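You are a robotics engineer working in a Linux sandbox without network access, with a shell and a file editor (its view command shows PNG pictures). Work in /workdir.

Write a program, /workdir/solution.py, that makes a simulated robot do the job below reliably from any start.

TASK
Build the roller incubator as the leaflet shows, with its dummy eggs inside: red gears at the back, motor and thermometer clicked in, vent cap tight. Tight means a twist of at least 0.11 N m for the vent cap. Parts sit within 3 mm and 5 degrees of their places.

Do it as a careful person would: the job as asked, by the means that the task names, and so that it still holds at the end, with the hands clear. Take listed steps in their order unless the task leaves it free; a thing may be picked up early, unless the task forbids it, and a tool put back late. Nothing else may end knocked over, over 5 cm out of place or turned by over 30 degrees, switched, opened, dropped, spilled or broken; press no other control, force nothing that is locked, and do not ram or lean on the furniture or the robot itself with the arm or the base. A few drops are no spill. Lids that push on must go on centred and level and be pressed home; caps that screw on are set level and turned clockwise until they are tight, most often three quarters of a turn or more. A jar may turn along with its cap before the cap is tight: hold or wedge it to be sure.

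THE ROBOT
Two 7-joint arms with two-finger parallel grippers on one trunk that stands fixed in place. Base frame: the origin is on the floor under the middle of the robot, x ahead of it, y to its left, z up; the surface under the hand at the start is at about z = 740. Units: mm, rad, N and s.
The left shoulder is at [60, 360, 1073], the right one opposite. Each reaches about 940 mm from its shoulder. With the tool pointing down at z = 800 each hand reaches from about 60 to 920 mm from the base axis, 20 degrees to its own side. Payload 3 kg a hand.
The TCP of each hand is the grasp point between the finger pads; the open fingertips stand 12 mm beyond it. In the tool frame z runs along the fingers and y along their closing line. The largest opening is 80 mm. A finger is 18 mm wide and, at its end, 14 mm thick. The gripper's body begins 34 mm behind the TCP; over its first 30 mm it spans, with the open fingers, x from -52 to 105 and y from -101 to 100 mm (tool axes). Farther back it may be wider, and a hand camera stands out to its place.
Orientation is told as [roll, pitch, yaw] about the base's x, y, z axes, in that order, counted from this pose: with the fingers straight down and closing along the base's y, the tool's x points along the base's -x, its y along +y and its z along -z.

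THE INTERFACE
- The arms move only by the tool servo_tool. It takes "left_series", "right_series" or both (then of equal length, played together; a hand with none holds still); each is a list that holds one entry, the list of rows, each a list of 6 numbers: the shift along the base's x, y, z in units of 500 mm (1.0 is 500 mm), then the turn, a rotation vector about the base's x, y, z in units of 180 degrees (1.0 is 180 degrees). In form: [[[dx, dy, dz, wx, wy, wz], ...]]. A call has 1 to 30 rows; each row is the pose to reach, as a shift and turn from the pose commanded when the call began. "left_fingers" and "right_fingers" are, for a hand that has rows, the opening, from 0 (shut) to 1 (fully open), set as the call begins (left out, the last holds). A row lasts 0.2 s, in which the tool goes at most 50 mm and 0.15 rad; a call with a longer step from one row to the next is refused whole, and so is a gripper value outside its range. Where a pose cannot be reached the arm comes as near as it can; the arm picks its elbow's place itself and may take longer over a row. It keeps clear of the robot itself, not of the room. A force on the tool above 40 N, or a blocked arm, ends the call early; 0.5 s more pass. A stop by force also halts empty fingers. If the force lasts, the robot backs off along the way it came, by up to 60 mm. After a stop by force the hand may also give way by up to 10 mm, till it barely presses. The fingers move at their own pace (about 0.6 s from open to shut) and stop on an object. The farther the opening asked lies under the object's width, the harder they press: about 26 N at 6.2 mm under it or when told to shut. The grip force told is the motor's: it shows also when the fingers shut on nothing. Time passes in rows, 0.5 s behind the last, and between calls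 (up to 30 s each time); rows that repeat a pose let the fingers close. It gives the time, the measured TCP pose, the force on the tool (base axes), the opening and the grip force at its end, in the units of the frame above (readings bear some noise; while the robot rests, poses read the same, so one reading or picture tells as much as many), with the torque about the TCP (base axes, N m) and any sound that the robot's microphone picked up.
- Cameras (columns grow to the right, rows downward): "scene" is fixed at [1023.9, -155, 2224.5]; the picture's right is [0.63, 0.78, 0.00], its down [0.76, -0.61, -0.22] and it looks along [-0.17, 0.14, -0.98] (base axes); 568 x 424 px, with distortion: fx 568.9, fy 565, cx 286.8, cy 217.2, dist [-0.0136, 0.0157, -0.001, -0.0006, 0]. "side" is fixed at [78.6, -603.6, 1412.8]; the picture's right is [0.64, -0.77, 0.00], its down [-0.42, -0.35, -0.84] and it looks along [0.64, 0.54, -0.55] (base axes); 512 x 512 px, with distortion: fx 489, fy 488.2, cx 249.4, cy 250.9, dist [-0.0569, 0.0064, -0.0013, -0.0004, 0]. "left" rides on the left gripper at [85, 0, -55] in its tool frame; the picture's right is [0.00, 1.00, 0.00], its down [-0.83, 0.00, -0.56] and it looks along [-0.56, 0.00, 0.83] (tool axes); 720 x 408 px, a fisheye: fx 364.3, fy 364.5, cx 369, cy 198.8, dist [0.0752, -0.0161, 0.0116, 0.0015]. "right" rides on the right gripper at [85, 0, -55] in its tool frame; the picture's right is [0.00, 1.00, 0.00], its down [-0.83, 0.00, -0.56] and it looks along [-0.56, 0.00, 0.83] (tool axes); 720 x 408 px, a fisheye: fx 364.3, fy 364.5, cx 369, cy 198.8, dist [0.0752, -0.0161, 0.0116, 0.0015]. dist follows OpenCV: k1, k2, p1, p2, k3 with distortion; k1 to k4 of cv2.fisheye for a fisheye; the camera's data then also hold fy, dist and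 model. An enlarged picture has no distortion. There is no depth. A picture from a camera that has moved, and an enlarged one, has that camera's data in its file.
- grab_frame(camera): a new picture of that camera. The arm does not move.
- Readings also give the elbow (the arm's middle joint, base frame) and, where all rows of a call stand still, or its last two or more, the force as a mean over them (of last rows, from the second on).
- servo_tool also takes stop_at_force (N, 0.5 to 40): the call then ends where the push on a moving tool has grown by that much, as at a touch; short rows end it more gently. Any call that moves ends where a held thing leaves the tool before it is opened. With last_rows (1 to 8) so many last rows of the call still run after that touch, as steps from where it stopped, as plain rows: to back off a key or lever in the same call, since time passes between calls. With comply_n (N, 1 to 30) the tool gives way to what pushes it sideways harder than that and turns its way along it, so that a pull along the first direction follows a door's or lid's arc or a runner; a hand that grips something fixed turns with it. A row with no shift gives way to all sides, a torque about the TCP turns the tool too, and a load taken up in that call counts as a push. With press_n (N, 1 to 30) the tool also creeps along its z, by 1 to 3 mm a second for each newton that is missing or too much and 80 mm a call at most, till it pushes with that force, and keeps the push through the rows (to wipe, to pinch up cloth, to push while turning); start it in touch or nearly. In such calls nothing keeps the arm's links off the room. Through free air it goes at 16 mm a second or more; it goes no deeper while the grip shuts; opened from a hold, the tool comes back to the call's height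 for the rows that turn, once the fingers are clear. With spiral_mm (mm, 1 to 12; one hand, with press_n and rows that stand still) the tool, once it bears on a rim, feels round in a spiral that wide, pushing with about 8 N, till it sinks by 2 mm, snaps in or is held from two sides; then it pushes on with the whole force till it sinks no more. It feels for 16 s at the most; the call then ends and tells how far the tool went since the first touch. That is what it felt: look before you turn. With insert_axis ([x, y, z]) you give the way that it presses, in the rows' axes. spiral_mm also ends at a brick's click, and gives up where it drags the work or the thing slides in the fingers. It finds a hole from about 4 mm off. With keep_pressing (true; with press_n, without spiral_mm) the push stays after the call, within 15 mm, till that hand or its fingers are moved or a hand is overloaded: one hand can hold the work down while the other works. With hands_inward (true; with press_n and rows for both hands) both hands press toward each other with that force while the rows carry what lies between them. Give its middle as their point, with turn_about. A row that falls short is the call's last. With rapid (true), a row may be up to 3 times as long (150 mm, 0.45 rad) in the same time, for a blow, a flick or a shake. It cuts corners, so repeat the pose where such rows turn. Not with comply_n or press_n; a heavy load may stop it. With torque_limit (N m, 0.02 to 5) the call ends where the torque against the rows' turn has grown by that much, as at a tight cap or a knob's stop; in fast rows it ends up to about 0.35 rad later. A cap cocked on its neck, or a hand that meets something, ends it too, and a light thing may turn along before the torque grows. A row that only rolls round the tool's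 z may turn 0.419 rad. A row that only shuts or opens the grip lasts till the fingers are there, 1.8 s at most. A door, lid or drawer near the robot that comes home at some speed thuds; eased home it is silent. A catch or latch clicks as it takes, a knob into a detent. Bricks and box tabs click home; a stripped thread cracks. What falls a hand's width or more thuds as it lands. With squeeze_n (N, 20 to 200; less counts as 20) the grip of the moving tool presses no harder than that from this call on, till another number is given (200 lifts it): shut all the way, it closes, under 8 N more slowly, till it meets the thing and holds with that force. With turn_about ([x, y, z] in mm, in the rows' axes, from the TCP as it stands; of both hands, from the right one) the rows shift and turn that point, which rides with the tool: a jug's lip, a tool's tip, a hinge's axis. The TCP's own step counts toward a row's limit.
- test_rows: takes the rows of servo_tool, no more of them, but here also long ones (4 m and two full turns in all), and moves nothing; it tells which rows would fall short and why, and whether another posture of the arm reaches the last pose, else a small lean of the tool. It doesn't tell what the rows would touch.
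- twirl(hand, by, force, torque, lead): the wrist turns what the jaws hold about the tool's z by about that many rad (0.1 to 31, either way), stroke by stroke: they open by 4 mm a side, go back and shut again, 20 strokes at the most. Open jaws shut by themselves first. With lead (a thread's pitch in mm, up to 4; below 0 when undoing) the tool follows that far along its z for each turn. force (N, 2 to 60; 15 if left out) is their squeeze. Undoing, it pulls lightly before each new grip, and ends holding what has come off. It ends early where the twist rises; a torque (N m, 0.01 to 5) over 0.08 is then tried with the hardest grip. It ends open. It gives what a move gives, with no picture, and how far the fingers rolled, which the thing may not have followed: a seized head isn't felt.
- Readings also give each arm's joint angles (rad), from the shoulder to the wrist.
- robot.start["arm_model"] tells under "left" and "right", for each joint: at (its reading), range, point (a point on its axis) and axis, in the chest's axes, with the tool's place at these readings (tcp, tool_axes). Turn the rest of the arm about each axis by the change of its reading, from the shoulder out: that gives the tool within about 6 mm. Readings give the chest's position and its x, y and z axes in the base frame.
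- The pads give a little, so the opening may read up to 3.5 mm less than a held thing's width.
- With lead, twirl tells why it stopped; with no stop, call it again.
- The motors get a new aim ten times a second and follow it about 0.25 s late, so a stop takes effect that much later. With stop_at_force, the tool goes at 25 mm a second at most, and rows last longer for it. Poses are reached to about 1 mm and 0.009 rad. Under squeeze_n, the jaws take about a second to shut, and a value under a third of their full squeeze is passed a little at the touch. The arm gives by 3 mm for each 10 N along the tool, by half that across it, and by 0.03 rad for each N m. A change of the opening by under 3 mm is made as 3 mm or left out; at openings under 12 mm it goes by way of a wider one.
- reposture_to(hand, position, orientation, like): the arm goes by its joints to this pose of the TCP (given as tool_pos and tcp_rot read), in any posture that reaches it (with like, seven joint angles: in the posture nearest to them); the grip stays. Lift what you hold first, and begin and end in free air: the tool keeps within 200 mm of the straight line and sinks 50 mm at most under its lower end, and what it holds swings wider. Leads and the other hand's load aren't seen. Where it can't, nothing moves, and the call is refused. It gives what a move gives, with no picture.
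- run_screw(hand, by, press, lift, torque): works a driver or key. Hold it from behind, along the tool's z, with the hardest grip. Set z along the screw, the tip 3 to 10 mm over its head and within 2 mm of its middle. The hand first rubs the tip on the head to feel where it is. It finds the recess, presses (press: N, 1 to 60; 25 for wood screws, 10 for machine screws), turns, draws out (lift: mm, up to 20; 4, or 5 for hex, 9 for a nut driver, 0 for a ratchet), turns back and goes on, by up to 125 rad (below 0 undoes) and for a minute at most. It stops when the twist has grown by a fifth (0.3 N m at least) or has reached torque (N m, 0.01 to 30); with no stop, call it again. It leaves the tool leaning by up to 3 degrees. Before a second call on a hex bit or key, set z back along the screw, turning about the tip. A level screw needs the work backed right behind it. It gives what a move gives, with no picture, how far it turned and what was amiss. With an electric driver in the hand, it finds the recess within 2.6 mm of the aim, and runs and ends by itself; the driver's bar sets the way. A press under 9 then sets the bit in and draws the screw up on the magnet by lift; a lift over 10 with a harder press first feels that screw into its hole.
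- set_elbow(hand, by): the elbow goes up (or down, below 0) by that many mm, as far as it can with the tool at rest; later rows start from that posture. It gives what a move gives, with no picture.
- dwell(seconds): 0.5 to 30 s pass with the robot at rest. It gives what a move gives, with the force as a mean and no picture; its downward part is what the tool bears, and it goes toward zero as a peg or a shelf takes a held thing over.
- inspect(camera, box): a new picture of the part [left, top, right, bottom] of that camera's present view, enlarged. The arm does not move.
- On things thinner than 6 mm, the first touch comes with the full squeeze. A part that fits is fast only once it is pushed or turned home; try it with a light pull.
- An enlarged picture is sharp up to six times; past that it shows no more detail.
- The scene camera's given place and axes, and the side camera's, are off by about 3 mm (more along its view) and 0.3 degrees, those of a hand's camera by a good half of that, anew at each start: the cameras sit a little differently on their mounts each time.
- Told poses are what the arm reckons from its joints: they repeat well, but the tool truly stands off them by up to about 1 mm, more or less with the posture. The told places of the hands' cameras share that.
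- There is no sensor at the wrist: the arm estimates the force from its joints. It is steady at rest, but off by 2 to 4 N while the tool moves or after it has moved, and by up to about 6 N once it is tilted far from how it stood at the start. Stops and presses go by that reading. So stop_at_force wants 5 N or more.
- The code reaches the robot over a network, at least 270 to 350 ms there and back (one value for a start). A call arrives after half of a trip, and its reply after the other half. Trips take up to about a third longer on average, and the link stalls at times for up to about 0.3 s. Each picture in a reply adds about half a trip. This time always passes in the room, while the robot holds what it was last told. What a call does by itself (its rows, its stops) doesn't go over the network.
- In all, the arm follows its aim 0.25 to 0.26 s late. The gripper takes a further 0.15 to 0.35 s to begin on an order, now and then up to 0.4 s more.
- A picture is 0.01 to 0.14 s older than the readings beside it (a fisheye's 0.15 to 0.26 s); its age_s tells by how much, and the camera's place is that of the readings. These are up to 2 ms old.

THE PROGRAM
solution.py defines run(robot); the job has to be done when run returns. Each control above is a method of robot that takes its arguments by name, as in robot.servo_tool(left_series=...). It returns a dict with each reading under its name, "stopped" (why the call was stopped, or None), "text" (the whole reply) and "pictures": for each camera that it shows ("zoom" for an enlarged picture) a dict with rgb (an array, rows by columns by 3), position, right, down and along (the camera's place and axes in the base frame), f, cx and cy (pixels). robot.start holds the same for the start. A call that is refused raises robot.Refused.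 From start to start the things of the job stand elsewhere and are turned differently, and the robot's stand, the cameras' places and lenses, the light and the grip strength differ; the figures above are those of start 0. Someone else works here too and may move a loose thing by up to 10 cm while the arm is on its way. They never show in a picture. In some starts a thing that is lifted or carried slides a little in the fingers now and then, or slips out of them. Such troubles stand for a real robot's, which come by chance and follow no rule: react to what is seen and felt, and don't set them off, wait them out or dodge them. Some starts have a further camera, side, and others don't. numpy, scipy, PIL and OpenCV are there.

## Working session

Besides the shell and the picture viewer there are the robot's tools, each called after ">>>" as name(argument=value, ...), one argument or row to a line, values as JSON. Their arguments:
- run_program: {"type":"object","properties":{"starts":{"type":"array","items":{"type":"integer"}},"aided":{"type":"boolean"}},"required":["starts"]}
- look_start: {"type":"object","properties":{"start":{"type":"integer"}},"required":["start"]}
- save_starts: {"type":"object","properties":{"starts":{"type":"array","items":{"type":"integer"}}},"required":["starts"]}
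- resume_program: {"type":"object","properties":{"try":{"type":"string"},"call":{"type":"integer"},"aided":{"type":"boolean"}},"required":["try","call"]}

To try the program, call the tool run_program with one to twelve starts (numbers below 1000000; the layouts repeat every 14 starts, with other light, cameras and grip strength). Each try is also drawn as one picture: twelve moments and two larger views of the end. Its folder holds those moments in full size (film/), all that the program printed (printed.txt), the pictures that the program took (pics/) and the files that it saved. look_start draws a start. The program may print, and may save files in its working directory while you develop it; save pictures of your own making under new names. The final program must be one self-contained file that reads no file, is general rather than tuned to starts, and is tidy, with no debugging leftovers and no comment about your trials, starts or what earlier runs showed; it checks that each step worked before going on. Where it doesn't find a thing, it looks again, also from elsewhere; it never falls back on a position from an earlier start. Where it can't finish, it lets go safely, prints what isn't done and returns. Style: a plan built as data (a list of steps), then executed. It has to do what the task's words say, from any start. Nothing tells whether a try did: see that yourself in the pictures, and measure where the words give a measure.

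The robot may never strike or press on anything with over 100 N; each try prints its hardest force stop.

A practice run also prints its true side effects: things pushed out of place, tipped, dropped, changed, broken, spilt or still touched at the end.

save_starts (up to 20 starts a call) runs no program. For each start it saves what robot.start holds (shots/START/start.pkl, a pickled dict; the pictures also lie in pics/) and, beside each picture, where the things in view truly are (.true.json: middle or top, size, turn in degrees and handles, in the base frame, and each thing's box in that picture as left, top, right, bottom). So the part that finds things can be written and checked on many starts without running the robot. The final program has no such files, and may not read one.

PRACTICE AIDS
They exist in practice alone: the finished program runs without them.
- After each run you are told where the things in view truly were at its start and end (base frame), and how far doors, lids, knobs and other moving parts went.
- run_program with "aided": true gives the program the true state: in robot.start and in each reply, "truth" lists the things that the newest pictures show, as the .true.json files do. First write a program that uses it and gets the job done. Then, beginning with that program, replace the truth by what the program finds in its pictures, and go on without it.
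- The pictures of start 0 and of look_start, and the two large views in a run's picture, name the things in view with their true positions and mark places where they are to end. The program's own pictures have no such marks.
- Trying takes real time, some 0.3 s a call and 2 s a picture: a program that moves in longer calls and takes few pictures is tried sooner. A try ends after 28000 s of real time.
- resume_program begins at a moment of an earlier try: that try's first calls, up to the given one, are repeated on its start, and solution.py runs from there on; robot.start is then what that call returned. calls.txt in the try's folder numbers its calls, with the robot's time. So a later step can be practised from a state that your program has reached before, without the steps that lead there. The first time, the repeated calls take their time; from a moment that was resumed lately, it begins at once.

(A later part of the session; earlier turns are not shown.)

```bash
cd /workdir; cat src/d_parts.py
```

```text
# ---------------------------------------------------------------- the kit

TABLE = 740.0
HALF_TURN = [np.eye(4), pose(turn=Z * math.pi)]
ANY_TURN = [pose(turn=Z * a * DEG) for a in range(0, 360, 15)]
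ROLLS = [pose(turn=X * a * DEG) for a in (0, 10, -10, 20, -20)]
SLOTS = (-40.0, 4.0, 48.0, 92.0)

Grip = namedtuple("Grip", "T width cost")


class Kind:
    """A sort of thing: its shape, the ways it rests on the table, the turns that leave it alike, where it
    can be gripped, and the seats that it offers to other things."""

    def __init__(self, name, solids, rests=(np.eye(4),), turns=HALF_TURN, grips=(), seats=()):
        self.name, self.solids, self.rests, self.turns, self.seats = name, solids, rests, turns, seats
        self.grips = [grip for grip in grips if min(s.distance(apply(grip.T, HAND)).min() for s in solids) > 4]

    def sweep(self, rest):
        """Through how many degrees it turns on the table, resting like this, till it looks the same again."""
        return 360 // sum(abs(apply(rest @ turn @ inv(rest), Z)[2] - 1) < 1e-6 for turn in self.turns)


def lying(height, turn=(0, 0, 0), middle=0.0):
    """A way to rest on the table: turned like this, with the point `middle` of its z axis at this height."""
    return pose(Z * height, turn) @ pose(-Z * middle)


def grips(width, points, leans, closing=Y, up=Z, cost=0.0):
    """Grips at these points of a part, coming from `up` leaned about the closing line, the camera on either side."""
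    found = []
    for point in points:
        for lean in leans:
            z = apply(pose(turn=closing * lean * DEG), -up)
            for y in (closing, -closing):
                found.append(Grip(pose(point, np.array([np.cross(y, z), y, z]).T), width, cost))
    return found


def grips_over(floor, width, leans, closing, cost=0.0):
    """Grips with the lowest corners of the fingertips level with the point `floor`, and the TCP over it."""
    return [grip for lean in leans for grip in grips(
        width, [floor + Z * (12 * math.cos(lean * DEG) + 9 * abs(math.sin(lean * DEG)))], [lean], closing, cost=cost)]


def block_grips(width, middle, closing, up, half_up, half_side, leans):
    """Grips round a block, each aimed at its middle and just inside its faces."""
    found = []
    for lean in leans:
        out = apply(pose(turn=closing * lean * DEG), up)
        face = min(half_up / (abs(math.cos(lean * DEG)) + 1e-9), half_side / (abs(math.sin(lean * DEG)) + 1e-9))
        found += grips(width, [middle + out * (face - 7.5)], [lean], closing, up)
    return found


def base_solids():
    solids = [box("yellow", 190, 270, (0, 40)), *fence("yellow", 172, 252, (40, 49.5), 6),
              *fence("white", (-36.6, 20.6), (-29.6, 81.6), (40, 46), 4.4),
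              *fence("white", (22.65, 67.35), (-109.35, -74.65), (40, 51.5), 4.5),
              tube("white", 48.2, (40, 50), (-45, -92, 0), bore=41.5),
              tube("brass", 7, (-75, 103), (56, 0, 57.5), axis=Y), box("white", (49, 63), (103, 109), (40, 67))]
    ends = [-58, *np.add.outer(SLOTS, [-4.65, 4.65]).ravel(), 110]
    for s in (-1, 1):
        x = (63 * s, 73 * s)
        solids += [box("white", x, (-58, 110), (40, 74)), box("white", 22, (135 * s, 157 * s), (0, 3))]
        solids += [box("white", x, ends[i:i + 2], (74, 85)) for i in range(0, 10, 2)]
        solids += [tube("steel", 6, (85, 94), (68 * s, y, 0)) for y in (-18, 70)]
    return solids


def rack_solids():
    ends = [-90, *np.add.outer([-66, -22, 22, 66], [-4.65, 4.65]).ravel(), 90]
    solids = [box("white", 146, 179, (0, 6))]
    for x in ((-73, -63), (63, 73)):
        solids += [box("white", x, 180, (6, 20))] + [box("white", x, ends[i:i + 2], (20, 26)) for i in range(0, 10, 2)]
    return solids


LEANS = (0, 10, -10, 20, -20, 30, -30, 40, -40)
TIPPING = (0, 10, 20, 30, 35, 40, 50, 55, 60, 70, 80, 90, 100, 110, 120, 130)

POT = Kind("wick pot", [tube("blue", 38, (0, 34), rounding=1.2), tube("white", 16, (34, 46))],
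           [np.eye(4), lying(19, X * 90 * DEG, 17)], ANY_TURN,
           block_grips(38, Z * 17, Y, Z, 19, 19, (*TIPPING, 45)))
PAN = Kind("water pan", [box("blue", 56, 110, (0, 2.7)), *fence("blue", 51, 105, (2.7, 9), 2.5), box("blue", 6, 43, (2.7, 21))],
           [np.eye(4)], HALF_TURN, grips_over(Z * 11.5, 6, (0, 10, 20, 30, 40), X) + grips_over(Z * 11.5, 43, (0, 10, 20, 30), Y, 1))
MOTOR = Kind("turning motor", [box("black", 44, 34, (0, 42), 2.3), tube("steel", 25, (42, 48), rounding=0.5)],
             [lying(17, X * 90 * DEG, 21), np.eye(4), lying(22, Y * 90 * DEG, 21), lying(48, X * math.pi)], HALF_TURN,
             block_grips(44, Z * 21, X, Z, 21, 17, TIPPING) + block_grips(34, Z * 21, Y, Z, 21, 22, TIPPING)
             + block_grips(48, Z * 23, Z, Y, 14, 14, LEANS))
ROLLER = Kind("egg roller", [tube(colour, across, along, axis=X) for colour, across, along in (
    ("grey", 24, 112), ("white", 29, (-59, -56)), ("white", 29, (-5.5, -2.5)), ("red", 29.5, (51, 59)),
    ("white", 12, 124), ("steel", 8, 146))], [lying(14.7)], ROLLS,
    [grip for x in (11, -19, 32, -36, -44) for z in (-1, 2.5) for grip in grips(24, [(x, 0, z)], LEANS, cost=abs(x) / 60 + z / 5)])
BAR = Kind("keeper bar", [box("green", 13, 160, (0, 12)), *[tube("hole", 7.3, (11, 12.02), (0, y, 0)) for y in (-44, 44)]],
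           [np.eye(4)], HALF_TURN,
           [grip for y in (0, 44, 72) for z in (1.5, 4.2) for grip in grips_over(Y * y + Z * z, 13, LEANS, X, y / 60 + z / 3)])
EGG = Kind("dummy egg", [Solid("ball", "egg", np.eye(4), (24, 19, 19))], [lying(19)], HALF_TURN,
           [grip for width, turn in ((38, 0), (40.7, 30), (40.7, -30), (45.7, 60), (45.7, -60), (48, 90))
            for z, leans in ((4.5, (0, 5)), (6.3, (10, 20, 30, 40)))
            for grip in grips(width, [Z * z], leans, apply(pose(turn=Z * turn * DEG), Y), cost=abs(turn) / 20)])
COVER = Kind("incubator cover", [box("clear", 170, 250, (0, 90)), box("black", 70, 16, (90, 114), 3.7),
                                 tube("white", 23, (90, 100), (0, 92, 0), bore=14),
                                 tube("black", 18, (90, 98), (0, -92, 0), bore=6)], [np.eye(4)], [np.eye(4)],
             grips(16, [Z * 107], LEANS) + grips(16, [(x, 0, 107) for x in (-15, 15)], LEANS, cost=1.5)
             + grips(70, [Z * 107], LEANS, X, cost=1.5))
THERMOMETER = Kind("stem thermometer", [tube("steel", 32, (0, 13), rounding=1), tube("steel", 5, (-28, 0))],
                   [lying(13, X * math.pi), lying(16, X * 90 * DEG, 6.5)], ANY_TURN,
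                   grips(32, [Z * 10], (0, 10, 20, 30)) + grips(32, [(4, 0, 9)], (40, 50, 55, 60)) + grips(32, [(4, 0, 6.5)], (70, 90, 110))
                   + grips(5, [(3, 0, -18)], (120, 125, 150)))
CAP = Kind("vent cap", [tube("red", 32.5, (0, 15), rounding=1.5)], [np.eye(4)], ANY_TURN,
           grips(32.5, [Z * 14.5], (0,)) + grips(32.5, [Z * 17], (15, 30, 40, 45)))
BASE = Kind("base", base_solids(), [np.eye(4)], [np.eye(4)])
RACK = Kind("roller rack", rack_solids(), [np.eye(4)], seats=[(ROLLER, pose((0, y, 24))) for y in (-66, -22, 22, 66)])
CRADLE = Kind("egg cradle", [box("white", 60, 180, (0, 6)),
                             *[w for y in (-60, 0, 60) for w in fence("white", 36, (y - 14.5, y + 14.5), (6, 12), 3)]],
              [np.eye(4)], seats=[(EGG, pose((0, y, 25.5))) for y in (-60, 0, 60)])
STAND = Kind("thermometer stand", [tube("white", 48, (0, 5.5)), tube("white", 20, (5.5, 32), bore=7)], [np.eye(4)], ANY_TURN)
```

```bash
cd /workdir; cat src/e_see.py
```

```text
# ---------------------------------------------------------------- finding things in pictures

ON_TABLE = (8, 8, 0.02, 1e-4, 1e-4, 0.15)
SEATED = (1, 1, 0.02, 1e-4, 1e-4, 0.02)
ANYHOW = (4, 4, 3, 0.1, 0.1, 0.15)
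CELL = 2.0

Sighting = namedtuple("Sighting", "score T")


def finger_shadow(width):
    """What a hand hides from its own camera."""
    solids = [box("hidden", 40, 200, (-60, -33))]
    for s in (-1, 1):
        solids += [box("hidden", 21, (s * (width / 2 - 0.5), s * (width / 2 + 16)), (-8, 13.5)),
                   box("hidden", 23, (s * (width / 2 + 5), s * (width / 2 + 22)), (-16, -6)),
                   box("hidden", 24, (s * (width / 2 + 10), s * (width / 2 + 29)), (-36, -14))]
    return solids


def skin(kind, step):
    return np.vstack([s.skin(step + s.half.max() / 12) for s in kind.solids])


def middle(kind, T):
    return apply(T, kind.solids[0].frame[:3, 3])


def grid(low, high, cell, z=0.0):
    x, y = np.meshgrid(np.arange(low[0], high[0], cell), np.arange(low[1], high[1], cell), indexing="ij")
    return np.stack([x, y, np.full(x.shape, float(z))], -1)


def top_view(solids, T, points):
    """Height (-inf beside it) and colour of a shape, seen from above at these points."""
    eye = T[:3, 3] * [1, 1, 0] + Z * 1e5
    rays = unit(points.reshape(-1, 3) * [1, 1, 0] - eye)
    depth, _, colour = cast([(solids, T)], eye, rays)
    return (eye[2] + depth * rays[:, 2]).reshape(points.shape[:-1]), colour.reshape(points.shape[:-1])


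def template(kind, rest):
    """Sample points of a resting shape as (colour, weight, points); the last entry is the ring round it."""
    corners = apply(rest, skin(kind, 10))
    points = grid(corners.min(0) - 9, corners.max(0) + 9, 1.0)
    points[..., 2], colours = top_view(kind.solids, rest, points)

    def some(mask, count):
        found = points[mask]
        return found[np.random.default_rng(0).permutation(len(found))[:count]]

    samples = []
    for colour in sorted(set(colours.ravel()) & set(COLOURS), key=lambda c: -np.sum(colours == c)):
        patch = (colours == colour).astype(np.uint8)
        rim = cv2.erode(patch, np.ones((3, 3), np.uint8)) > cv2.erode(patch, np.ones((17, 17), np.uint8))
        if rim.sum() > 10:
            samples.append((colour, math.sqrt(min(patch.sum(), 600)), some(rim, 12 if patch.sum() < 600 else 36)))
    outside = cv2.distanceTransform((colours == "").astype(np.uint8), cv2.DIST_L2, 3)
    points[..., 2] = np.median(samples[0][2][:, 2])
    return samples + [("round " + samples[0][0], 25.0, some((outside > 3) & (outside < 7), 36))]


class Overhead:
    """The colours of a stretch of the table at any height, each spot from the picture that sees it best."""

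    def __init__(self, pictures, low, high, known):
        self.floor, self.tints, self.layers = grid(low, high, CELL, TABLE), {}, {}
        self.images = [(p, np.dstack([p.tint, cv2.dilate(p.covered(known), np.ones((3, 3)))])) for p in pictures]

    def tint(self, z):
        """For each spot: its tint, and whether a known thing accounts for it."""
        if z not in self.tints:
            points = self.floor + Z * z
            tint, nearest = np.full((*points.shape[:2], 4), np.nan, np.float32), np.full(points.shape[:2], np.inf)
            for picture, image in self.images:
                far = np.linalg.norm((points - picture.eye) * [1, 1, 0.5], axis=-1)
                uv = picture.project(points)
                better = (far < nearest) & picture.shows(uv)
                tint[better], nearest[better] = picture.sample(uv, image)[better], far[better]
            self.tints[z] = tint
        return self.tints[z]

    def layer(self, colour, z):
        z = 6 * round(z / 6)
        if (colour, z) not in self.layers:
            tint = self.tint(z)
            like = likeness(colour.split()[-1], tint) * (1 - 0.7 * tint[..., 3])
            if colour.startswith("round"):
                like = (1 - like) * (0.6 + 0.4 * likeness("table", tint))
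                like = np.fmax(like, 0.8 * self.layer(colour, 0)) if z > 0 else like
            self.layers[colour, z] = np.nan_to_num(like, nan=0.4)
        return self.layers[colour, z]

    def candidates(self, kind, rest):
        """Rough poses at which the colours suit a shape that rests like this."""
        samples = template(kind, rest)
        radius = max(np.hypot(*points[:, :2].T).max() for _, _, points in samples)
        pad, (nx, ny) = int(radius / CELL) + 2, self.floor.shape[:2]
        layers = {(colour, z): np.pad(self.layer(colour, z), pad, constant_values=0.4)
                  for colour, _, points in samples for z in np.unique(6 * np.round(points[:, 2] / 6))}
        sweep, found = kind.sweep(rest) * DEG, []
        for yaw in np.arange(0, sweep, sweep if sweep < 1 else np.clip(5 / radius, 4 * DEG, 10 * DEG)):
            score = 0
            for colour, weight, points in samples:
                cells = np.round(apply(pose(turn=Z * yaw), points) / CELL).astype(int) + pad
                total = sum(layers[colour, 6 * round(z / 6)][i:i + nx, j:j + ny] for (i, j, _), z in zip(cells, points[:, 2]))
                score = score + np.log(total / len(points) + 0.1) * np.float32(weight / sum(s[1] for s in samples))
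            peaks = (score > math.log(0.55)) & (score == cv2.dilate(score, np.ones((15, 15), np.uint8)))
            found += [Sighting(math.exp(score[i, j]), pose(self.floor[i, j], Z * yaw) @ rest) for i, j in np.argwhere(peaks)[:200]]
        return found


def difference(kind, A, B):
    """Distance and angle between two poses of a shape, its symmetries aside."""
    far = np.linalg.norm(middle(kind, A) - middle(kind, B))
    if kind.turns is ANY_TURN or kind in (EGG, ROLLER):
        axis = Z if kind.turns is ANY_TURN else X
        return far, min(np.linalg.norm(swing((A @ turn)[:3, :3] @ axis + 1e-6, B[:3, :3] @ axis)) for turn in kind.turns[:2])
    return far, min(gap(A @ turn, B)[1] for turn in kind.turns)


def distinct(kind, found, count, allowed=lambda T: True):
    """The best few sightings that differ from one another."""
    kept = []
    for sighting in sorted(found, key=lambda s: -s.score):
        if all(np.any(np.greater(difference(kind, sighting.T, s.T), (12, 0.6))) for s in kept) and allowed(sighting.T):
            kept.append(sighting)
        if len(kept) == count:
            break
    return kept


def overlaps(kind, T, others):
    """Whether a shape at T would stick in one of the others."""
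    points = apply(T, kind.solids[0].skin(12)) * 0.8 + middle(kind, T) * 0.2
    return any(solid.distance(apply(inv(at), points)).min() < -2 for solids, at in others
               if np.linalg.norm(at[:3, 3] - T[:3, 3]) < 300 for solid in solids if solid.colour != "clear")


def refine(pictures, kind, T, spread=ON_TABLE, others=(), frame=None, coarse=3.0):
    """The pose near T that suits the pictures' edges best; it may vary by `spread` in the axes of `frame`."""
    frame = pose(middle(kind, T)) if frame is None else frame

    def moved(x):
        return frame @ pose(x[:3], x[3:]) @ inv(frame) @ T

    widths = np.geomspace(coarse, 0.35, 3 + int(coarse))
    step = 1.5 + kind.solids[0].half.max() / 40
    x, share = fit_edges(pictures, kind.solids, lambda x, p: (moved(x), p.T), spread, widths, step, others)
    return Sighting(math.sqrt(share * agreement(pictures, kind, moved(x), others)), moved(x))


def agreement(pictures, kind, T, others=()):
    """How well the pictures show the colours of a shape at T, from 0 to 1."""
    points, seen, fits = apply(T, skin(kind, 2)), 0.0, {}
    for picture in pictures:
        rays, uv = unit(points - picture.eye), picture.project(points)
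        depth, normal, colours = cast([(kind.solids, T)], picture.eye, rays)
        facing = depth > np.linalg.norm(points - picture.eye, axis=1) - 1
        shown = facing & picture.shows(uv) & (cast(others, picture.eye, rays)[0] > depth - 1)
        seen = max(seen, shown.sum() / max(facing.sum(), 1))
        for colour in sorted(set(colours[shown]) & set(COLOURS)):
            mine = shown & (colours == colour)
            tint = picture.sample(uv[mine], picture.tint)
            like = likeness(colour, tint, 0.9 * (np.linalg.norm(points[mine] - picture.tool[:3, 3], axis=1) < 60))
            if colour in ("black", "clear"):
                mirroring = (np.abs(normal[mine, 2]) < 0.7) & (tint[:, 2] < (-0.5 if colour == "black" else 1))
                like = np.maximum(like, likeness("table", tint) * mirroring)
            fits.setdefault(colour, []).extend(like)
    if not fits:
        return 0.0
    means, weights = zip(*[(np.mean(like) * 0.9 + 0.1, math.sqrt(min(len(like), 80))) for like in fits.values()])
    return min(1, seen / 0.35) * math.exp(np.average(np.log(means), weights=weights))


def best_views(pictures, kind, T, count=3):
    """The nearest few pictures that show a shape at T."""
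    points = apply(T, skin(kind, 12))
    return sorted(pictures, key=lambda p: np.linalg.norm(p.eye - T[:3, 3]) / (p.shows(p.project(points)).mean() + 0.01))[:count]


def variants(kind, T):
    """The ways in which a thing could rest with its middle where it is at T, a quarter turn apart."""
    heading = max(T[:3, :3].T, key=lambda axis: np.hypot(*axis[:2]))
    turns = [pose(turn=Z * (math.atan2(heading[1], heading[0]) + k * math.pi / 2)) for k in range(4)]
    poses = [pose(Z * TABLE) @ turn @ rest for rest in kind.rests for turn in turns]
    return [shifted(at, (middle(kind, T) - middle(kind, at)) * [1, 1, 0]) for at in poses]


def sightings(pictures, kind, low, high, others=(), allowed=lambda T: True, count=8):
    """Where a shape may rest on a stretch of the table, the likeliest first."""
    def refined(poses):
        return [refine(best_views(pictures, kind, T), kind, T, ON_TABLE, others) for T in poses]

    view = Overhead(pictures, low, high, others)
    rough = [s for rest in kind.rests for s in view.candidates(kind, rest)]
    rough = distinct(kind, rough, count, lambda T: allowed(T) and not overlaps(kind, T, others))
    found = distinct(kind, refined(T for _, T in rough), count)
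    if found and len(kind.rests) > 1:
        found += refined(T for _, T in distinct(kind, [Sighting(0, T) for T in variants(kind, found[0].T)], 12))
    found, best = distinct(kind, found, count), 0.3
    while found and best + 0.02 < found[0].score < 0.7:
        best, T = found[0]
        nudges = [pose(turn=Z * 0.15), pose(turn=-Z * 0.15), *[pose(way * 9) for way in (0 * X, X, -X, Y, -Y)]]
        about = pose(middle(kind, T))
        found = distinct(kind, found + refined(about @ nudge @ turn @ inv(about) @ T for nudge in nudges for turn in HALF_TURN), count)
    return found


def sightings_askew(pictures, kind, low, high, others, highest):
    """Where a shape may lie on other things, or lean on them, up to this far over the table."""
    view, found = Overhead(pictures, low, high, ()), []
    rough = [s for rest in kind.rests for up in np.arange(0, highest + 6, 12) for s in view.candidates(kind, shifted(rest, Z * up))]
    reach = kind.solids[0].half.max()
    for _, T in distinct(kind, rough, 10, lambda T: not overlaps(kind, T, others)):
        across = np.cross(Z, (T @ kind.solids[0].frame)[:3, kind.solids[0].half.argmax()])
        tilts = [across * a * DEG for a in (0, 8, -8, 17, -17)] if reach > 40 else [0.35 * way for way in (0 * X, X, -X, Y, -Y)]
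        found += [refine(pictures, kind, turned(T, tilt, middle(kind, T)), ANYHOW, others, coarse=4) for tilt in tilts]
    flips = [T @ pose(middle(kind, np.eye(4)), axis * math.pi) @ pose(-middle(kind, np.eye(4)))
             for _, T in distinct(kind, found, 2) for axis in (0 * X, X, Y, Z)]
    found += [refine(pictures, kind, T, ANYHOW, others) for T in flips]
    return distinct(kind, found, 4, lambda T: not overlaps(kind, T, others))


def loaded(kind):
    """A holder with its seats taken, whichever way round."""
    load = [Solid(s.kind, s.colour, seat @ s.frame, s.half) for part, seat in kind.seats for s in part.solids[:1]]
    load += [Solid(s.kind, "hidden", seat @ turn @ s.frame, s.half + 1)
             for part, seat in kind.seats for s in part.solids[1:] for turn in HALF_TURN]
    return Kind(kind.name, kind.solids + load, kind.rests, kind.turns) if load else kind


def calibrate(arms, pictures, base):
    """Fit the base's pose together with how each hand's camera sits on its mount."""
    def model(x, picture):
        k = 3 + 6 * arms.index(picture.arm)
        return base @ pose((x[0], x[1], 0), Z * x[2]), picture.arm.camera(picture, x[k:k + 6])

    spread = [5, 5, 0.05] + [0.4, 0.4, 0.4, 0.0008, 0.0008, 0.0008] * 2
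    x, share = fit_edges(pictures, BASE.solids, model, spread, (4, 3, 2, 1.4, 1, 0.7, 0.5, 0.4), 5.0)
    arms[0].mount, arms[1].mount = x[3:9], x[9:]
    for picture in pictures:
        picture.T = model(x, picture)[1]
    return Sighting(share, model(x, pictures[0])[0])


class Hold:
    """How a thing sits in the fingers (T, in the tool's frame), and its edges as the hand's camera saw them then."""

    def __init__(self, picture, kind, T, others):
        self.T = self.first = T
        self.down, world = picture.tool[2, :3] * [-1, 0, -1], picture.tool @ T
        edges = outline(picture, kind.solids, world, 1.5, others)
        self.points = apply(T, edges.points)
        if len(self.points):
            uv, normals = edge_normals(picture, edges, world)
            offsets, strength = edge_response(picture, uv, normals, 7)
            scale = picture.focal[0] / np.linalg.norm(self.points - CAMERA_AT, axis=1)
            strength = strength * np.exp(-0.5 * (offsets / scale[:, None]) ** 2)
            real, offset = strength.max(1) > 0.3, np.take_along_axis(offsets, strength.argmax(1)[:, None], 1)
            self.points, self.normals, self.shifts = self.points[real], normals[real], (normals * offset)[real]

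    def follow(self, picture):
        """Find from a later picture how far the thing has slid down the pads and turned between them."""
        if len(self.points) < 20:
            return
        down = picture.tool[2, :3] * [-1, 0, -1]
        ways = unit(np.array([down] if down @ self.down > 0.95 else [down, down + self.down, self.down]))
        pivot, slides = Z * 5, np.arange(-6, 41) / 3
        step = min(0.5 / np.linalg.norm((self.points - pivot)[:, ::2], axis=1).max(), DEG)
        found = []
        for way in ways:
            for turn in np.arange(-round(0.4 / step), round(0.4 / step) + 1) * step:
                turning = turned(np.eye(4), Y * turn, pivot)
                uv = picture.project(apply(picture.tool, apply(turning, self.points) + np.outer(slides, way)[:, None])) + self.shifts
                a, b = picture.sample(uv + self.normals), picture.sample(uv - self.normals)
                contrast = np.linalg.norm(a - b, axis=-1) / ((a + b).mean(-1) / 2 + 50)
                match = np.where(picture.shows(uv), contrast ** 2 / (contrast ** 2 + 0.12 ** 2), 0.3).mean(1)
                match -= 0.06 * np.minimum(np.abs(slides), 1) + 0.06 * min(abs(turn) / DEG / 1.5, 1) + 0.15 * abs(turn)
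                found.append(Sighting(match.max(), shifted(turning, way * slides[match.argmax()])))
        best = max(found, key=lambda s: s.score)
        note("  in hand", len(self.points), round(best.score, 2), apply(best.T, pivot) - pivot, round(rotvec(best.T)[1] / DEG, 1))
        self.T = best.T @ self.first
```

```bash
cd /workdir; cat src/f_plan.py src/g_bench.py
```

```text
# ---------------------------------------------------------------- room to move, and routes

MAP_LOW, MAP_HIGH = np.array([300, -780]), np.array([1150, 820])
TALL = TABLE + 280
STEEPEST = 62 * DEG

# How far each finger opens beyond the thing, how much room it wants beside it (mm), and what that costs.
OPENINGS = ((10, 6, 0.0), (5, 3, 0.4), (2.5, 2, 1.2), (1.7, 1, 2.5))

Hop = namedtuple("Hop", "cost arm grip choice pick pick_play put put_play last")
Drag = namedtuple("Drag", "cost arm tool way")


class Thing:
    """A thing on the table: its pose T, its Hold while it is in a hand, and how often each arm's grips have failed on it."""

    def __init__(self, kind, T):
        self.kind, self.T, self.hold, self.done = kind, T, None, False
        self.setbacks, self.confirmed, self.drawn = np.zeros((2, len(kind.grips))), None, None

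    @property
    def body(self):
        return self.kind.solids, self.T

    def patch(self):
        """The corner cell and the heights of this thing on the map."""
        if self.drawn is None or self.drawn[0] is not self.T:
            points = apply(self.T, skin(self.kind, 10))
            low = np.maximum(np.floor(points.min(0)[:2]) - 2, MAP_LOW)
            heights = top_view(*self.body, grid(low, points.max(0) + 2, 1.0))[0]
            self.drawn = self.T, (low - MAP_LOW).astype(int), heights.astype(np.float32)
        return self.drawn[1:]


def finger_points(width, play=0.0):
    """Points on the fingers in the tool's frame, as they sweep from this width outward by `play`."""
    rings = ((12, 9, 14), (3, 9, 14), (-6, 9, 14), (-12, 10.5, 18), (-18, 10.5, 22), (-24, 10.5, 26), (-34, 10.5, 26))
    return np.array([(x, s * (width / 2 + y), z) for z, half, thick in rings for s in (-1, 1)
                     for x in (-half, 0, half) for y in np.linspace(0, thick + play, 4)])


def spread_over(poses, points):
    """These points of a frame, at each of the poses."""
    return points @ poses[:, :3, :3].transpose(0, 2, 1) + poses[:, None, :3, 3]


def cells(points):
    index = np.clip(np.round(points[..., :2] - MAP_LOW), 0, MAP_HIGH - MAP_LOW - 1).astype(int)
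    return index[..., 0], index[..., 1]


def ground_map(pictures, things):
    """The map without the things: the table top, nan in the open air round it, and rising where it is hidden.

    Furniture beside the table may mirror its colour, so only the nearer side edge is trusted, on both sides of the base.
    """
    floor, votes = grid(MAP_LOW, MAP_HIGH, 5.0, TABLE), 0
    for picture in pictures:
        uv = picture.project(floor)
        votes = votes + picture.shows(uv) * np.where(likeness("table", picture.sample(uv, picture.tint)) > 0.5, 1.5, -1)
    known = np.uint8(Relief(np.full(MAP_HIGH - MAP_LOW, TABLE, np.float32), things).height > TABLE)[::5, ::5]
    top = cv2.morphologyEx(np.uint8(votes > 0) | known, cv2.MORPH_OPEN, np.ones((3, 3)))
    labels = cv2.connectedComponents(top)[1]
    top = labels == np.bincount(labels[top > 0]).argmax()
    base = (things[0].T[1, 3] - MAP_LOW[1]) / 5
    half = np.abs(np.median([np.flatnonzero(row)[[0, -1]] for row in top if row.any()], 0) - base).min()
    right, left = int(base - half), int(base + half)
    behind = np.arange(len(top))[:, None] >= np.median(top.argmax(0)[right:left]) + 1
    hidden = np.uint8(behind & ~top & (cv2.dilate(known, np.ones((15, 15))) == 0))
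    labels = cv2.connectedComponents(cv2.morphologyEx(hidden, cv2.MORPH_OPEN, np.ones((3, 3))))[1]
    hidden = np.isin(labels, labels[-1][labels[-1] > 0])
    ground = np.where(behind, np.minimum(TABLE + hidden * (10 + 20 * np.cumsum(hidden, 0, dtype=int)), TALL), np.nan)
    outside = np.maximum(right - np.arange(top.shape[1]), np.arange(top.shape[1]) - left)
    ground[:, outside > -3], ground[:, outside > 10] = np.nan, TALL
    return np.kron(ground, np.ones((5, 5))).astype(np.float32)


class Relief:
    """How high things stand over each square millimetre."""

    def __init__(self, ground, things):
        self.height, self.grown = np.nan_to_num(ground, nan=TABLE), {}
        for thing in things:
            (i, j), patch = thing.patch()
            part = self.height[i:i + patch.shape[0], j:j + patch.shape[1]]
            np.maximum(part, patch[:part.shape[0], :part.shape[1]], out=part)
        self.room = cv2.distanceTransform(np.uint8((self.height <= TABLE) & ~np.isnan(ground)), cv2.DIST_L2, 5)

    def above(self, points, margin):
        """How far these points lie above all that stands within `margin` beside them."""
        if margin not in self.grown:
            shape = cv2.MORPH_ELLIPSE if margin < 8 else cv2.MORPH_RECT
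            self.grown[margin] = cv2.dilate(self.height, cv2.getStructuringElement(shape, (2 * margin + 1,) * 2))
        return points[..., 2] - self.grown[margin][cells(points)]

    def clearance(self, poses, points, margin):
        """For each pose, the least of `above` over these points of its frame."""
        return np.concatenate([self.above(spread_over(poses[i:i + 500], points), margin).min(1)
                               for i in range(0, len(poses) + 1, 500)])

    def effort(self, arm, tools):
        """The cost of each tool pose; inf where the arm can't reach it or more than its fingers would touch."""
        cost, angles, elbow, wrist = arm.postures(tools)
        links = np.stack([tools[:, :3, 3] - HAND_LENGTH * tools[:, :3, 2], wrist, (2 * wrist + elbow) / 3], 1)
        cost[self.above(links, 45).min(1) < 75] = np.inf
        fit = np.flatnonzero(np.isfinite(cost))
        cost[fit] += np.where(self.clearance(tools[fit], HAND, 5) > 3, 0, np.inf)
        fit = np.flatnonzero(np.isfinite(cost))
        cost[fit] += 0.8 * (self.clearance(tools[fit], HAND, 14) < 5)
        return cost + 0.1 * np.abs(angles[:, 6]) + 3 * (1 + tools[:, 2, 2])

    def holds(self, arms, kind, places):
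        """By place, arm and grip: the cost of holding the thing there, its best turn, and the fingers' play."""
        tools = np.array(places)[:, None, None] @ np.array(kind.turns) @ np.array([g.T for g in kind.grips])[:, None]
        widths = np.broadcast_to(np.array([g.width for g in kind.grips])[:, None], tools.shape[:3])
        upright = (np.abs(tools[..., 2, 1]) < 0.4) & (tools[..., 2, 2] < -math.cos(STEEPEST))
        fingers, play = np.full(tools.shape[:3], np.inf), np.zeros(tools.shape[:3])
        for width in np.unique(widths):
            left = upright & (widths == width)
            for extra, margin, cost in OPENINGS[::-1]:
                extra = min(extra, (OPEN - width) / 2)
                left[left] = self.clearance(tools[left], finger_points(width, extra), margin) > 1
                fingers[left], play[left] = cost + 8 * np.abs(tools[left][:, 2, 1]), extra
        costs, free = np.stack([fingers] * len(arms), 1), np.isfinite(fingers)
        for k, arm in enumerate(arms):
            costs[:, k][free] += np.concatenate([self.effort(arm, tools[free][i:i + 4000]) for i in range(0, free.sum() + 1, 4000)])
        turn = costs.argmin(-1)
        return costs.min(-1), turn, np.take_along_axis(play[:, None], turn[..., None], -1)[..., 0]

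    def stations(self, arms, kind, count=8):
        """Places on the bare table where a thing can be put down to be gripped anew."""
        spots = grid(MAP_LOW, MAP_HIGH, 20.0, TABLE).reshape(-1, 3)
        far = np.sort([np.linalg.norm((spots - arm.shoulder)[:, :2], axis=1) for arm in arms], 0)
        room = self.room[cells(spots)]
        worth = np.minimum(room, 90) - np.maximum(far[0] - 720, 0) / 2 + 15 * (far[1] < 780)
        worth[room < kind.solids[0].half[:2].min() + 20] = -np.inf
        places, points = [], skin(kind, 10)
        for _ in range(count):
            spot = spots[worth.argmax()]
            worth[np.linalg.norm(spots - spot, axis=1) < 90] = -np.inf
            for rest in kind.rests[:2]:
                places += [pose(spot, Z * yaw * DEG) @ rest for yaw in range(0, kind.sweep(rest), 15)]
        return [T for T in places if self.room[cells(apply(T, points))].min() > 10]

    def route(self, arms, thing, goals, stations=(), straight=False):
        """The first hop of the thing's cheapest way to one of the goals by way of any stations, or None.

        With `straight`, the hand has to arrive along the thing's own axis.
        """
        kind, places = thing.kind, [thing.T, *goals, *stations]
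        costs, turn, play = self.holds(arms, kind, places)
        costs[0] += 4 * thing.setbacks
        to_go = np.array([np.inf] + [0] * len(goals) + [np.inf] * len(stations))
        if straight:
            costs[to_go == 0] += [np.inf if g.T[2, 2] > -0.999 else 0 for g in kind.grips]
        for _ in range(4):
            onward = costs[1:] + to_go[1:, None, None]
            total = costs + onward.min(0) + [g.cost + 3 for g in kind.grips]
            to_go = np.minimum(to_go, total.min((1, 2)))
        if not np.isfinite(to_go[0]):
            return None
        a, g = np.unravel_index(total[0].argmin(), total[0].shape)
        end = 1 + onward[:, a, g].argmin()
        return Hop(to_go[0], arms[a], kind.grips[g], (a, g), kind.turns[turn[0, a, g]], play[0, a, g],
                   places[end] @ kind.turns[turn[end, a, g]], play[end, a, g], end <= len(goals))

    def can_hold(self, arms, kind, T):
        return bool(np.isfinite(self.holds(arms, kind, [T])[0]).any())

    def drag(self, arms, kind, T):
        """How to slide a thing, with shut fingertips on its top, to where it can be gripped; or None."""
        points = apply(T, skin(kind, 6))
        room = min(self.room[cells(points)].min() - 1.5, 3)
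        ways = [apply(pose(turn=Z * a * DEG), X * far) for a in range(0, 360, 15) for far in (20, 40, 70, 100, 140)]
        ways = [way for way in ways if room > 0 and self.room[cells(points + np.linspace(0, way, 15)[:, None])].min() >= room]
        if not ways:
            return None
        ease = self.holds(arms, kind, [shifted(T, way) for way in ways])[0].min((1, 2)) + np.linalg.norm(ways, axis=1) / 40
        local = skin(kind, 6)
        lattice = np.stack(np.meshgrid(*np.linspace(local.min(0) + 2.7, local.max(0) - 2.7, 5).T), -1).reshape(-1, 3)
        spots = np.unique(np.round(apply(T, lattice) * [1, 1, 0], 1), axis=0)
        heights = top_view(kind.solids, T, spots[:, None] + 2 * np.array([0 * X, X, -X, Y, -Y]))[0]
        spots[:, 2] = heights[:, 0]
        spots = spots[(heights.min(1) > heights.max(1) - 1) & (heights[:, 0] > TABLE)]
        tips = [tool_pose((0, 0, 0), yaw * DEG, lean * DEG) @ pose((9 * np.sign(lean), 0, -12))
                for yaw in range(0, 360, 20) for lean in (0, -10, 10, -20, 20, -30, 30, -40, 40)]
        tools = np.array([shifted(tip, spot) for spot in spots for tip in tips]).reshape(-1, 4, 4)
        spots, own = np.repeat(spots, len(tips), 0), Relief(np.full_like(self.height, TABLE), [Thing(kind, T)])
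        free = (own.clearance(tools, finger_points(0), 1) > -1) & (self.clearance(tools, finger_points(0), 3) > 2)
        best = None
        for arm in arms:
            fit = np.flatnonzero(free)[np.isfinite(own.effort(arm, tools[free]) + self.effort(arm, tools[free]))]
            lever = (spots[fit] - points.mean(0)) * [1, 1, 0]
            for k in np.argsort(ease)[:min(12, np.isfinite(ease).sum()) if len(fit) else 0]:
                ahead = spots[fit] + unit(ways[k]) * (spots[fit, 2:] - TABLE) * 0.45
                cost = ease[k] + np.abs(lever @ np.cross(Z, unit(ways[k]))) / 8 + np.linalg.norm(lever, axis=1) / 30
                cost[np.isinf(top_view(kind.solids, T, ahead)[0])] = np.inf
                for share in (0, 0.5, 1):
                    moved = pose(ways[k] * share) @ tools[fit]
                    cost += self.effort(arm, moved) / 2 + np.where(self.clearance(moved, finger_points(0), 3) > 2, 0, np.inf)
                if cost.min() < (best.cost if best else np.inf):
                    best = Drag(cost.min(), arm, tools[fit[cost.argmin()]], ways[k])
        return best


# ---------------------------------------------------------------- moving about and looking

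HOVER = 70.0
SURE, LIKELY = 0.62, 0.5
SEARCH_LOW, SEARCH_HIGH = np.array([520, -680]), np.array([1080, 780])
SLANTED, STEEP = (5, 15, -5, -15, -25), (30, 20)


class Bench:
    """The robot, and what it knows of the things on the table."""

    def __init__(self, robot):
        self.robot, self.readings = robot, dict(robot.start)
        self.arms = [Arm(robot, self.readings, name) for name in ("left", "right")]
        self.things, self.ground = [], np.full(MAP_HIGH - MAP_LOW, TABLE + 120, np.float32)
        self.sides = itertools.cycle((45, 70, 30))

    def of(self, kind):
        return [thing for thing in self.things if thing.kind is kind]

    def bodies(self, *without):
        return [thing.body for thing in self.things if thing not in without]

    def relief(self, *without):
        return Relief(self.ground, [thing for thing in self.things if thing not in without])

    def park(self, arm):
        place = tool_pose((480, arm.side * 400, 1100))
        if not arm.at(place):
            self.glide(arm, place)

    def travel(self, arm, target, load=None, opening=None):
        """Park the other arm, and take this one to the target."""
        for other in self.arms:
            if other is not arm:
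                self.park(other)
        self.glide(arm, target, load, opening)

    def glide(self, arm, target, load=None, opening=None):
        """Go to the target over all that is in the way; a load (a held thing) is carried no higher than need be."""
        start, relief = arm.T, self.relief(load)
        points = np.vstack([HAND, finger_points(0, 40)])
        lowest = TABLE + min(165, 60 + gap(start, target)[0] / 2)
        if load:
            points, lowest = np.vstack([HAND, finger_points(arm.width), apply(load.hold.T, skin(load.kind, 8))]), TABLE
        ways = []
        for pull in (0, 60, 120, 180):
            bends = [shifted(T, -Z * T[2, 3]) for T in (start, *[shifted(T, -X * pull) for T in (start, target) if pull], target)]
            legs = [arm.between(A, B, 20) for A, B in zip(bends, bends[1:])]
            path, ends = np.array([bends[0]] + sum(legs, [])), np.cumsum([len(leg) for leg in legs])
            need = np.maximum(20 - relief.clearance(path, points, 14), lowest)
            slope = np.linspace(start[2, 3], min(start[2, 3], target[2, 3]) if load else target[2, 3], len(path))
            height, corners = 0, []
            for i, T in enumerate(path):
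                if i in ends or (i and need[i:i + 2].max() > height):
                    corners.append(shifted(T, Z * max(height, slope[i])))
                if need[i:i + 2].max() > height:
                    height = need[i:i + 6].max() if load else need.max()
                    corners.append(shifted(T, Z * max(height, slope[i])))
            path[:, 2, 3] = np.maximum(height, slope)
            ways.append((height + pull * (2 if load else 0.5) + 30 * np.isinf(arm.postures(path)[0]).sum(), corners))
        arm.go(*min(ways, key=lambda way: way[0])[1], target, opening=opening)

    def look(self, arm):
        picture = Picture(self.robot.grab_frame(camera=arm.name)["pictures"][arm.name], [(finger_shadow(arm.width), arm.T)])
        picture.tool, picture.arm = arm.T, arm
        picture.T = arm.camera(picture, arm.mount)
        return picture

    def view(self, arm, point, distance, sides, pitches=SLANTED):
        """A picture of the point from this far off, from the first of these sides and pitches (degrees) that is in reach."""
        heading, relief = math.atan2(*(point - arm.shoulder)[1::-1]), self.relief()
        for far, side, pitch in itertools.product(distance + np.arange(0, 240, 30), sides, pitches):
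            T = tool_pose((0, 0, 0), heading + side * DEG, pitch * DEG)
            T[:3, 3] = point - apply(T, CAMERA_AT + CAMERA_ALONG * far)
            if np.isfinite(relief.effort(arm, shifted(T, -Z * 15)[None])[0]) and arm.reaches(T) \
                    and relief.clearance(T[None], finger_points(0, 40), 14)[0] > 20:
                try:
                    self.travel(arm, T, opening=OPEN)
                except Trouble as trouble:
                    print(f"Looking from short of the place meant, as {trouble}.")
                return [self.look(arm)]
        return []

    def close_views(self, point):
        """Pictures of the point from both sides, not the same as last time, and from above."""
        arm, side = min(self.arms, key=lambda arm: np.linalg.norm(point - arm.shoulder)), next(self.sides)
        return self.view(arm, point, 170, [-side]) + self.view(arm, point, 170, [side]) \
            + self.view(arm, point, 200, (60, 0, 100, -60, -100, 130, -130), STEEP)

    def overview(self):
        """Pictures of the whole table from above."""
        pictures = []
        for arm in self.arms:
            for x, y, opening in ((690, 430, OPEN), (660, 200, 0)):
                self.travel(arm, tool_pose((x, arm.side * y, 1080), 0, 10 * DEG), opening=opening)
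                pictures.append(self.look(arm))
        return pictures

    def search(self, pictures, kind, others, low=SEARCH_LOW, high=SEARCH_HIGH):
        """Sightings of a kind of thing on the bare table."""
        bare, large = Relief(self.ground, []), kind.solids[0].half.max() > 85
        return sightings(pictures, kind, low, high, others, lambda T: large or bare.above(middle(kind, T), 45) > -20)

    def survey(self):
        """Find the base, gauge the cameras on it, then find everything else."""
        for _ in range(2):
            pictures = self.overview()
            found = sightings(pictures, BASE, SEARCH_LOW, SEARCH_HIGH, count=2)
            if found and found[0].score > 0.4:
                break
        else:
            raise Trouble("the incubator's base is not to be seen")
        centre = apply(found[0].T, Z * 50)
        for arm in self.arms[::-1]:
            pictures += [p for side, far in ((-55, 300), (0, 220), (55, 300)) for p in self.view(arm, centre, far, [side])]
        base = calibrate(self.arms, pictures, found[0].T)
        note("base", round(base.score, 2), base.T[:3, 3])
        self.things = [Thing(BASE, base.T)]
        self.ground = ground_map(pictures, self.things)
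        doubtful = []
        for kind in (COVER, RACK, CRADLE, PAN, POT, CAP, BAR, BAR, MOTOR, STAND, THERMOMETER):
            found = self.search(pictures, loaded(kind), self.bodies())
            note(kind.name, [(round(s.score, 2), s.T[:2, 3].round()) for s in found[:2]])
            thing = Thing(kind, found[0].T if found else base.T)
            self.things.append(thing)
            if not found or found[0].score < SURE:
                doubtful.append((thing, [s.T for s in found[:3]]))
                if kind.seats:
                    pictures += self.find(*doubtful.pop())
            for part, seat in kind.seats:
                turns = [thing.T @ seat @ turn for turn in HALF_TURN]
                fits = [refine(best_views(pictures, part, T), part, T, SEATED, self.bodies(), coarse=1.5) for T in turns]
                self.things.append(Thing(part, max(fits, key=lambda s: s.score).T))
        self.ground = ground_map(pictures, self.things)
        for thing, leads in doubtful:
            self.find(thing, leads)

    def spot(self, thing, lead):
        """Look closely round a pose; returns the best sighting of the thing there, and the pictures."""
        kind, others = loaded(thing.kind), self.bodies(thing)
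        point = middle(kind, lead)
        pictures, low, high = self.close_views(point), point[:2] - 130, point[:2] + 130
        found = self.search(pictures, kind, others, low, high) + [refine(pictures, kind, lead, ON_TABLE, others)]
        if max(s.score for s in found) < 0.75 and kind.grips:
            askew = [refine(pictures, kind, shifted(s.T, Z * up), ANYHOW, others, coarse=4)
                     for s in distinct(kind, found, 4) for up in (0, 5)]
            highest = self.relief(thing).height[cells(grid(low, high, 3))].max() - TABLE
            askew += sightings_askew(pictures, kind, low, high, others, min(highest, 135))
            note("  flat", [(round(s.score, 2), s.T[:3, 3].round()) for s in distinct(kind, found, 2)], "askew", [(round(s.score, 2), s.T[:3, 3].round()) for s in distinct(kind, askew, 2)])
            found += [Sighting(s.score - 0.06, s.T) for s in askew]
        return max(found, key=lambda s: s.score), pictures

    def find(self, thing, leads):
        """Look closely at the leads, then wherever else the whole table hints at the thing; returns the pictures."""
        def all_leads():
            yield from leads
            for _ in range(2):
                found = self.search(self.overview(), loaded(thing.kind), self.bodies(thing))
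                yield from [s.T for s in found[:3] if s.score > 0.3]

        best, pictures = LIKELY, []
        for lead in all_leads():
            seen, views = self.spot(thing, lead)
            note("find", thing.kind.name, round(seen.score, 2), middle(thing.kind, seen.T), seen.T[:3, 2])
            if seen.score > best:
                best, thing.T, pictures = seen.score, seen.T, views
                note("  truth", thing)
            if best > SURE:
                break
        if not pictures:
            raise Trouble(f"the {thing.kind.name} is not to be found")
        return pictures

    def still_there(self, arm, thing):
        """Take the thing's place afresh from this hand's camera; False if it is not where it was believed."""
        before = thing.T
        seen = refine([self.look(arm)], thing.kind, before, ON_TABLE, self.bodies(thing))
        far, turn = difference(thing.kind, seen.T, before)
        note("  sees", thing.kind.name, round(seen.score, 2), seen.T[:3, 3] - before[:3, 3], round(turn / DEG, 1))
        if seen.score > 0.55:
            thing.T = seen.T
            return far < 4 and (turn < 4 * DEG or thing.kind is EGG)
        if thing.confirmed is before:
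            return True
        self.find(thing, [before])
        if difference(thing.kind, thing.T, before)[0] < 3:
            thing.confirmed = thing.T
        return False
```

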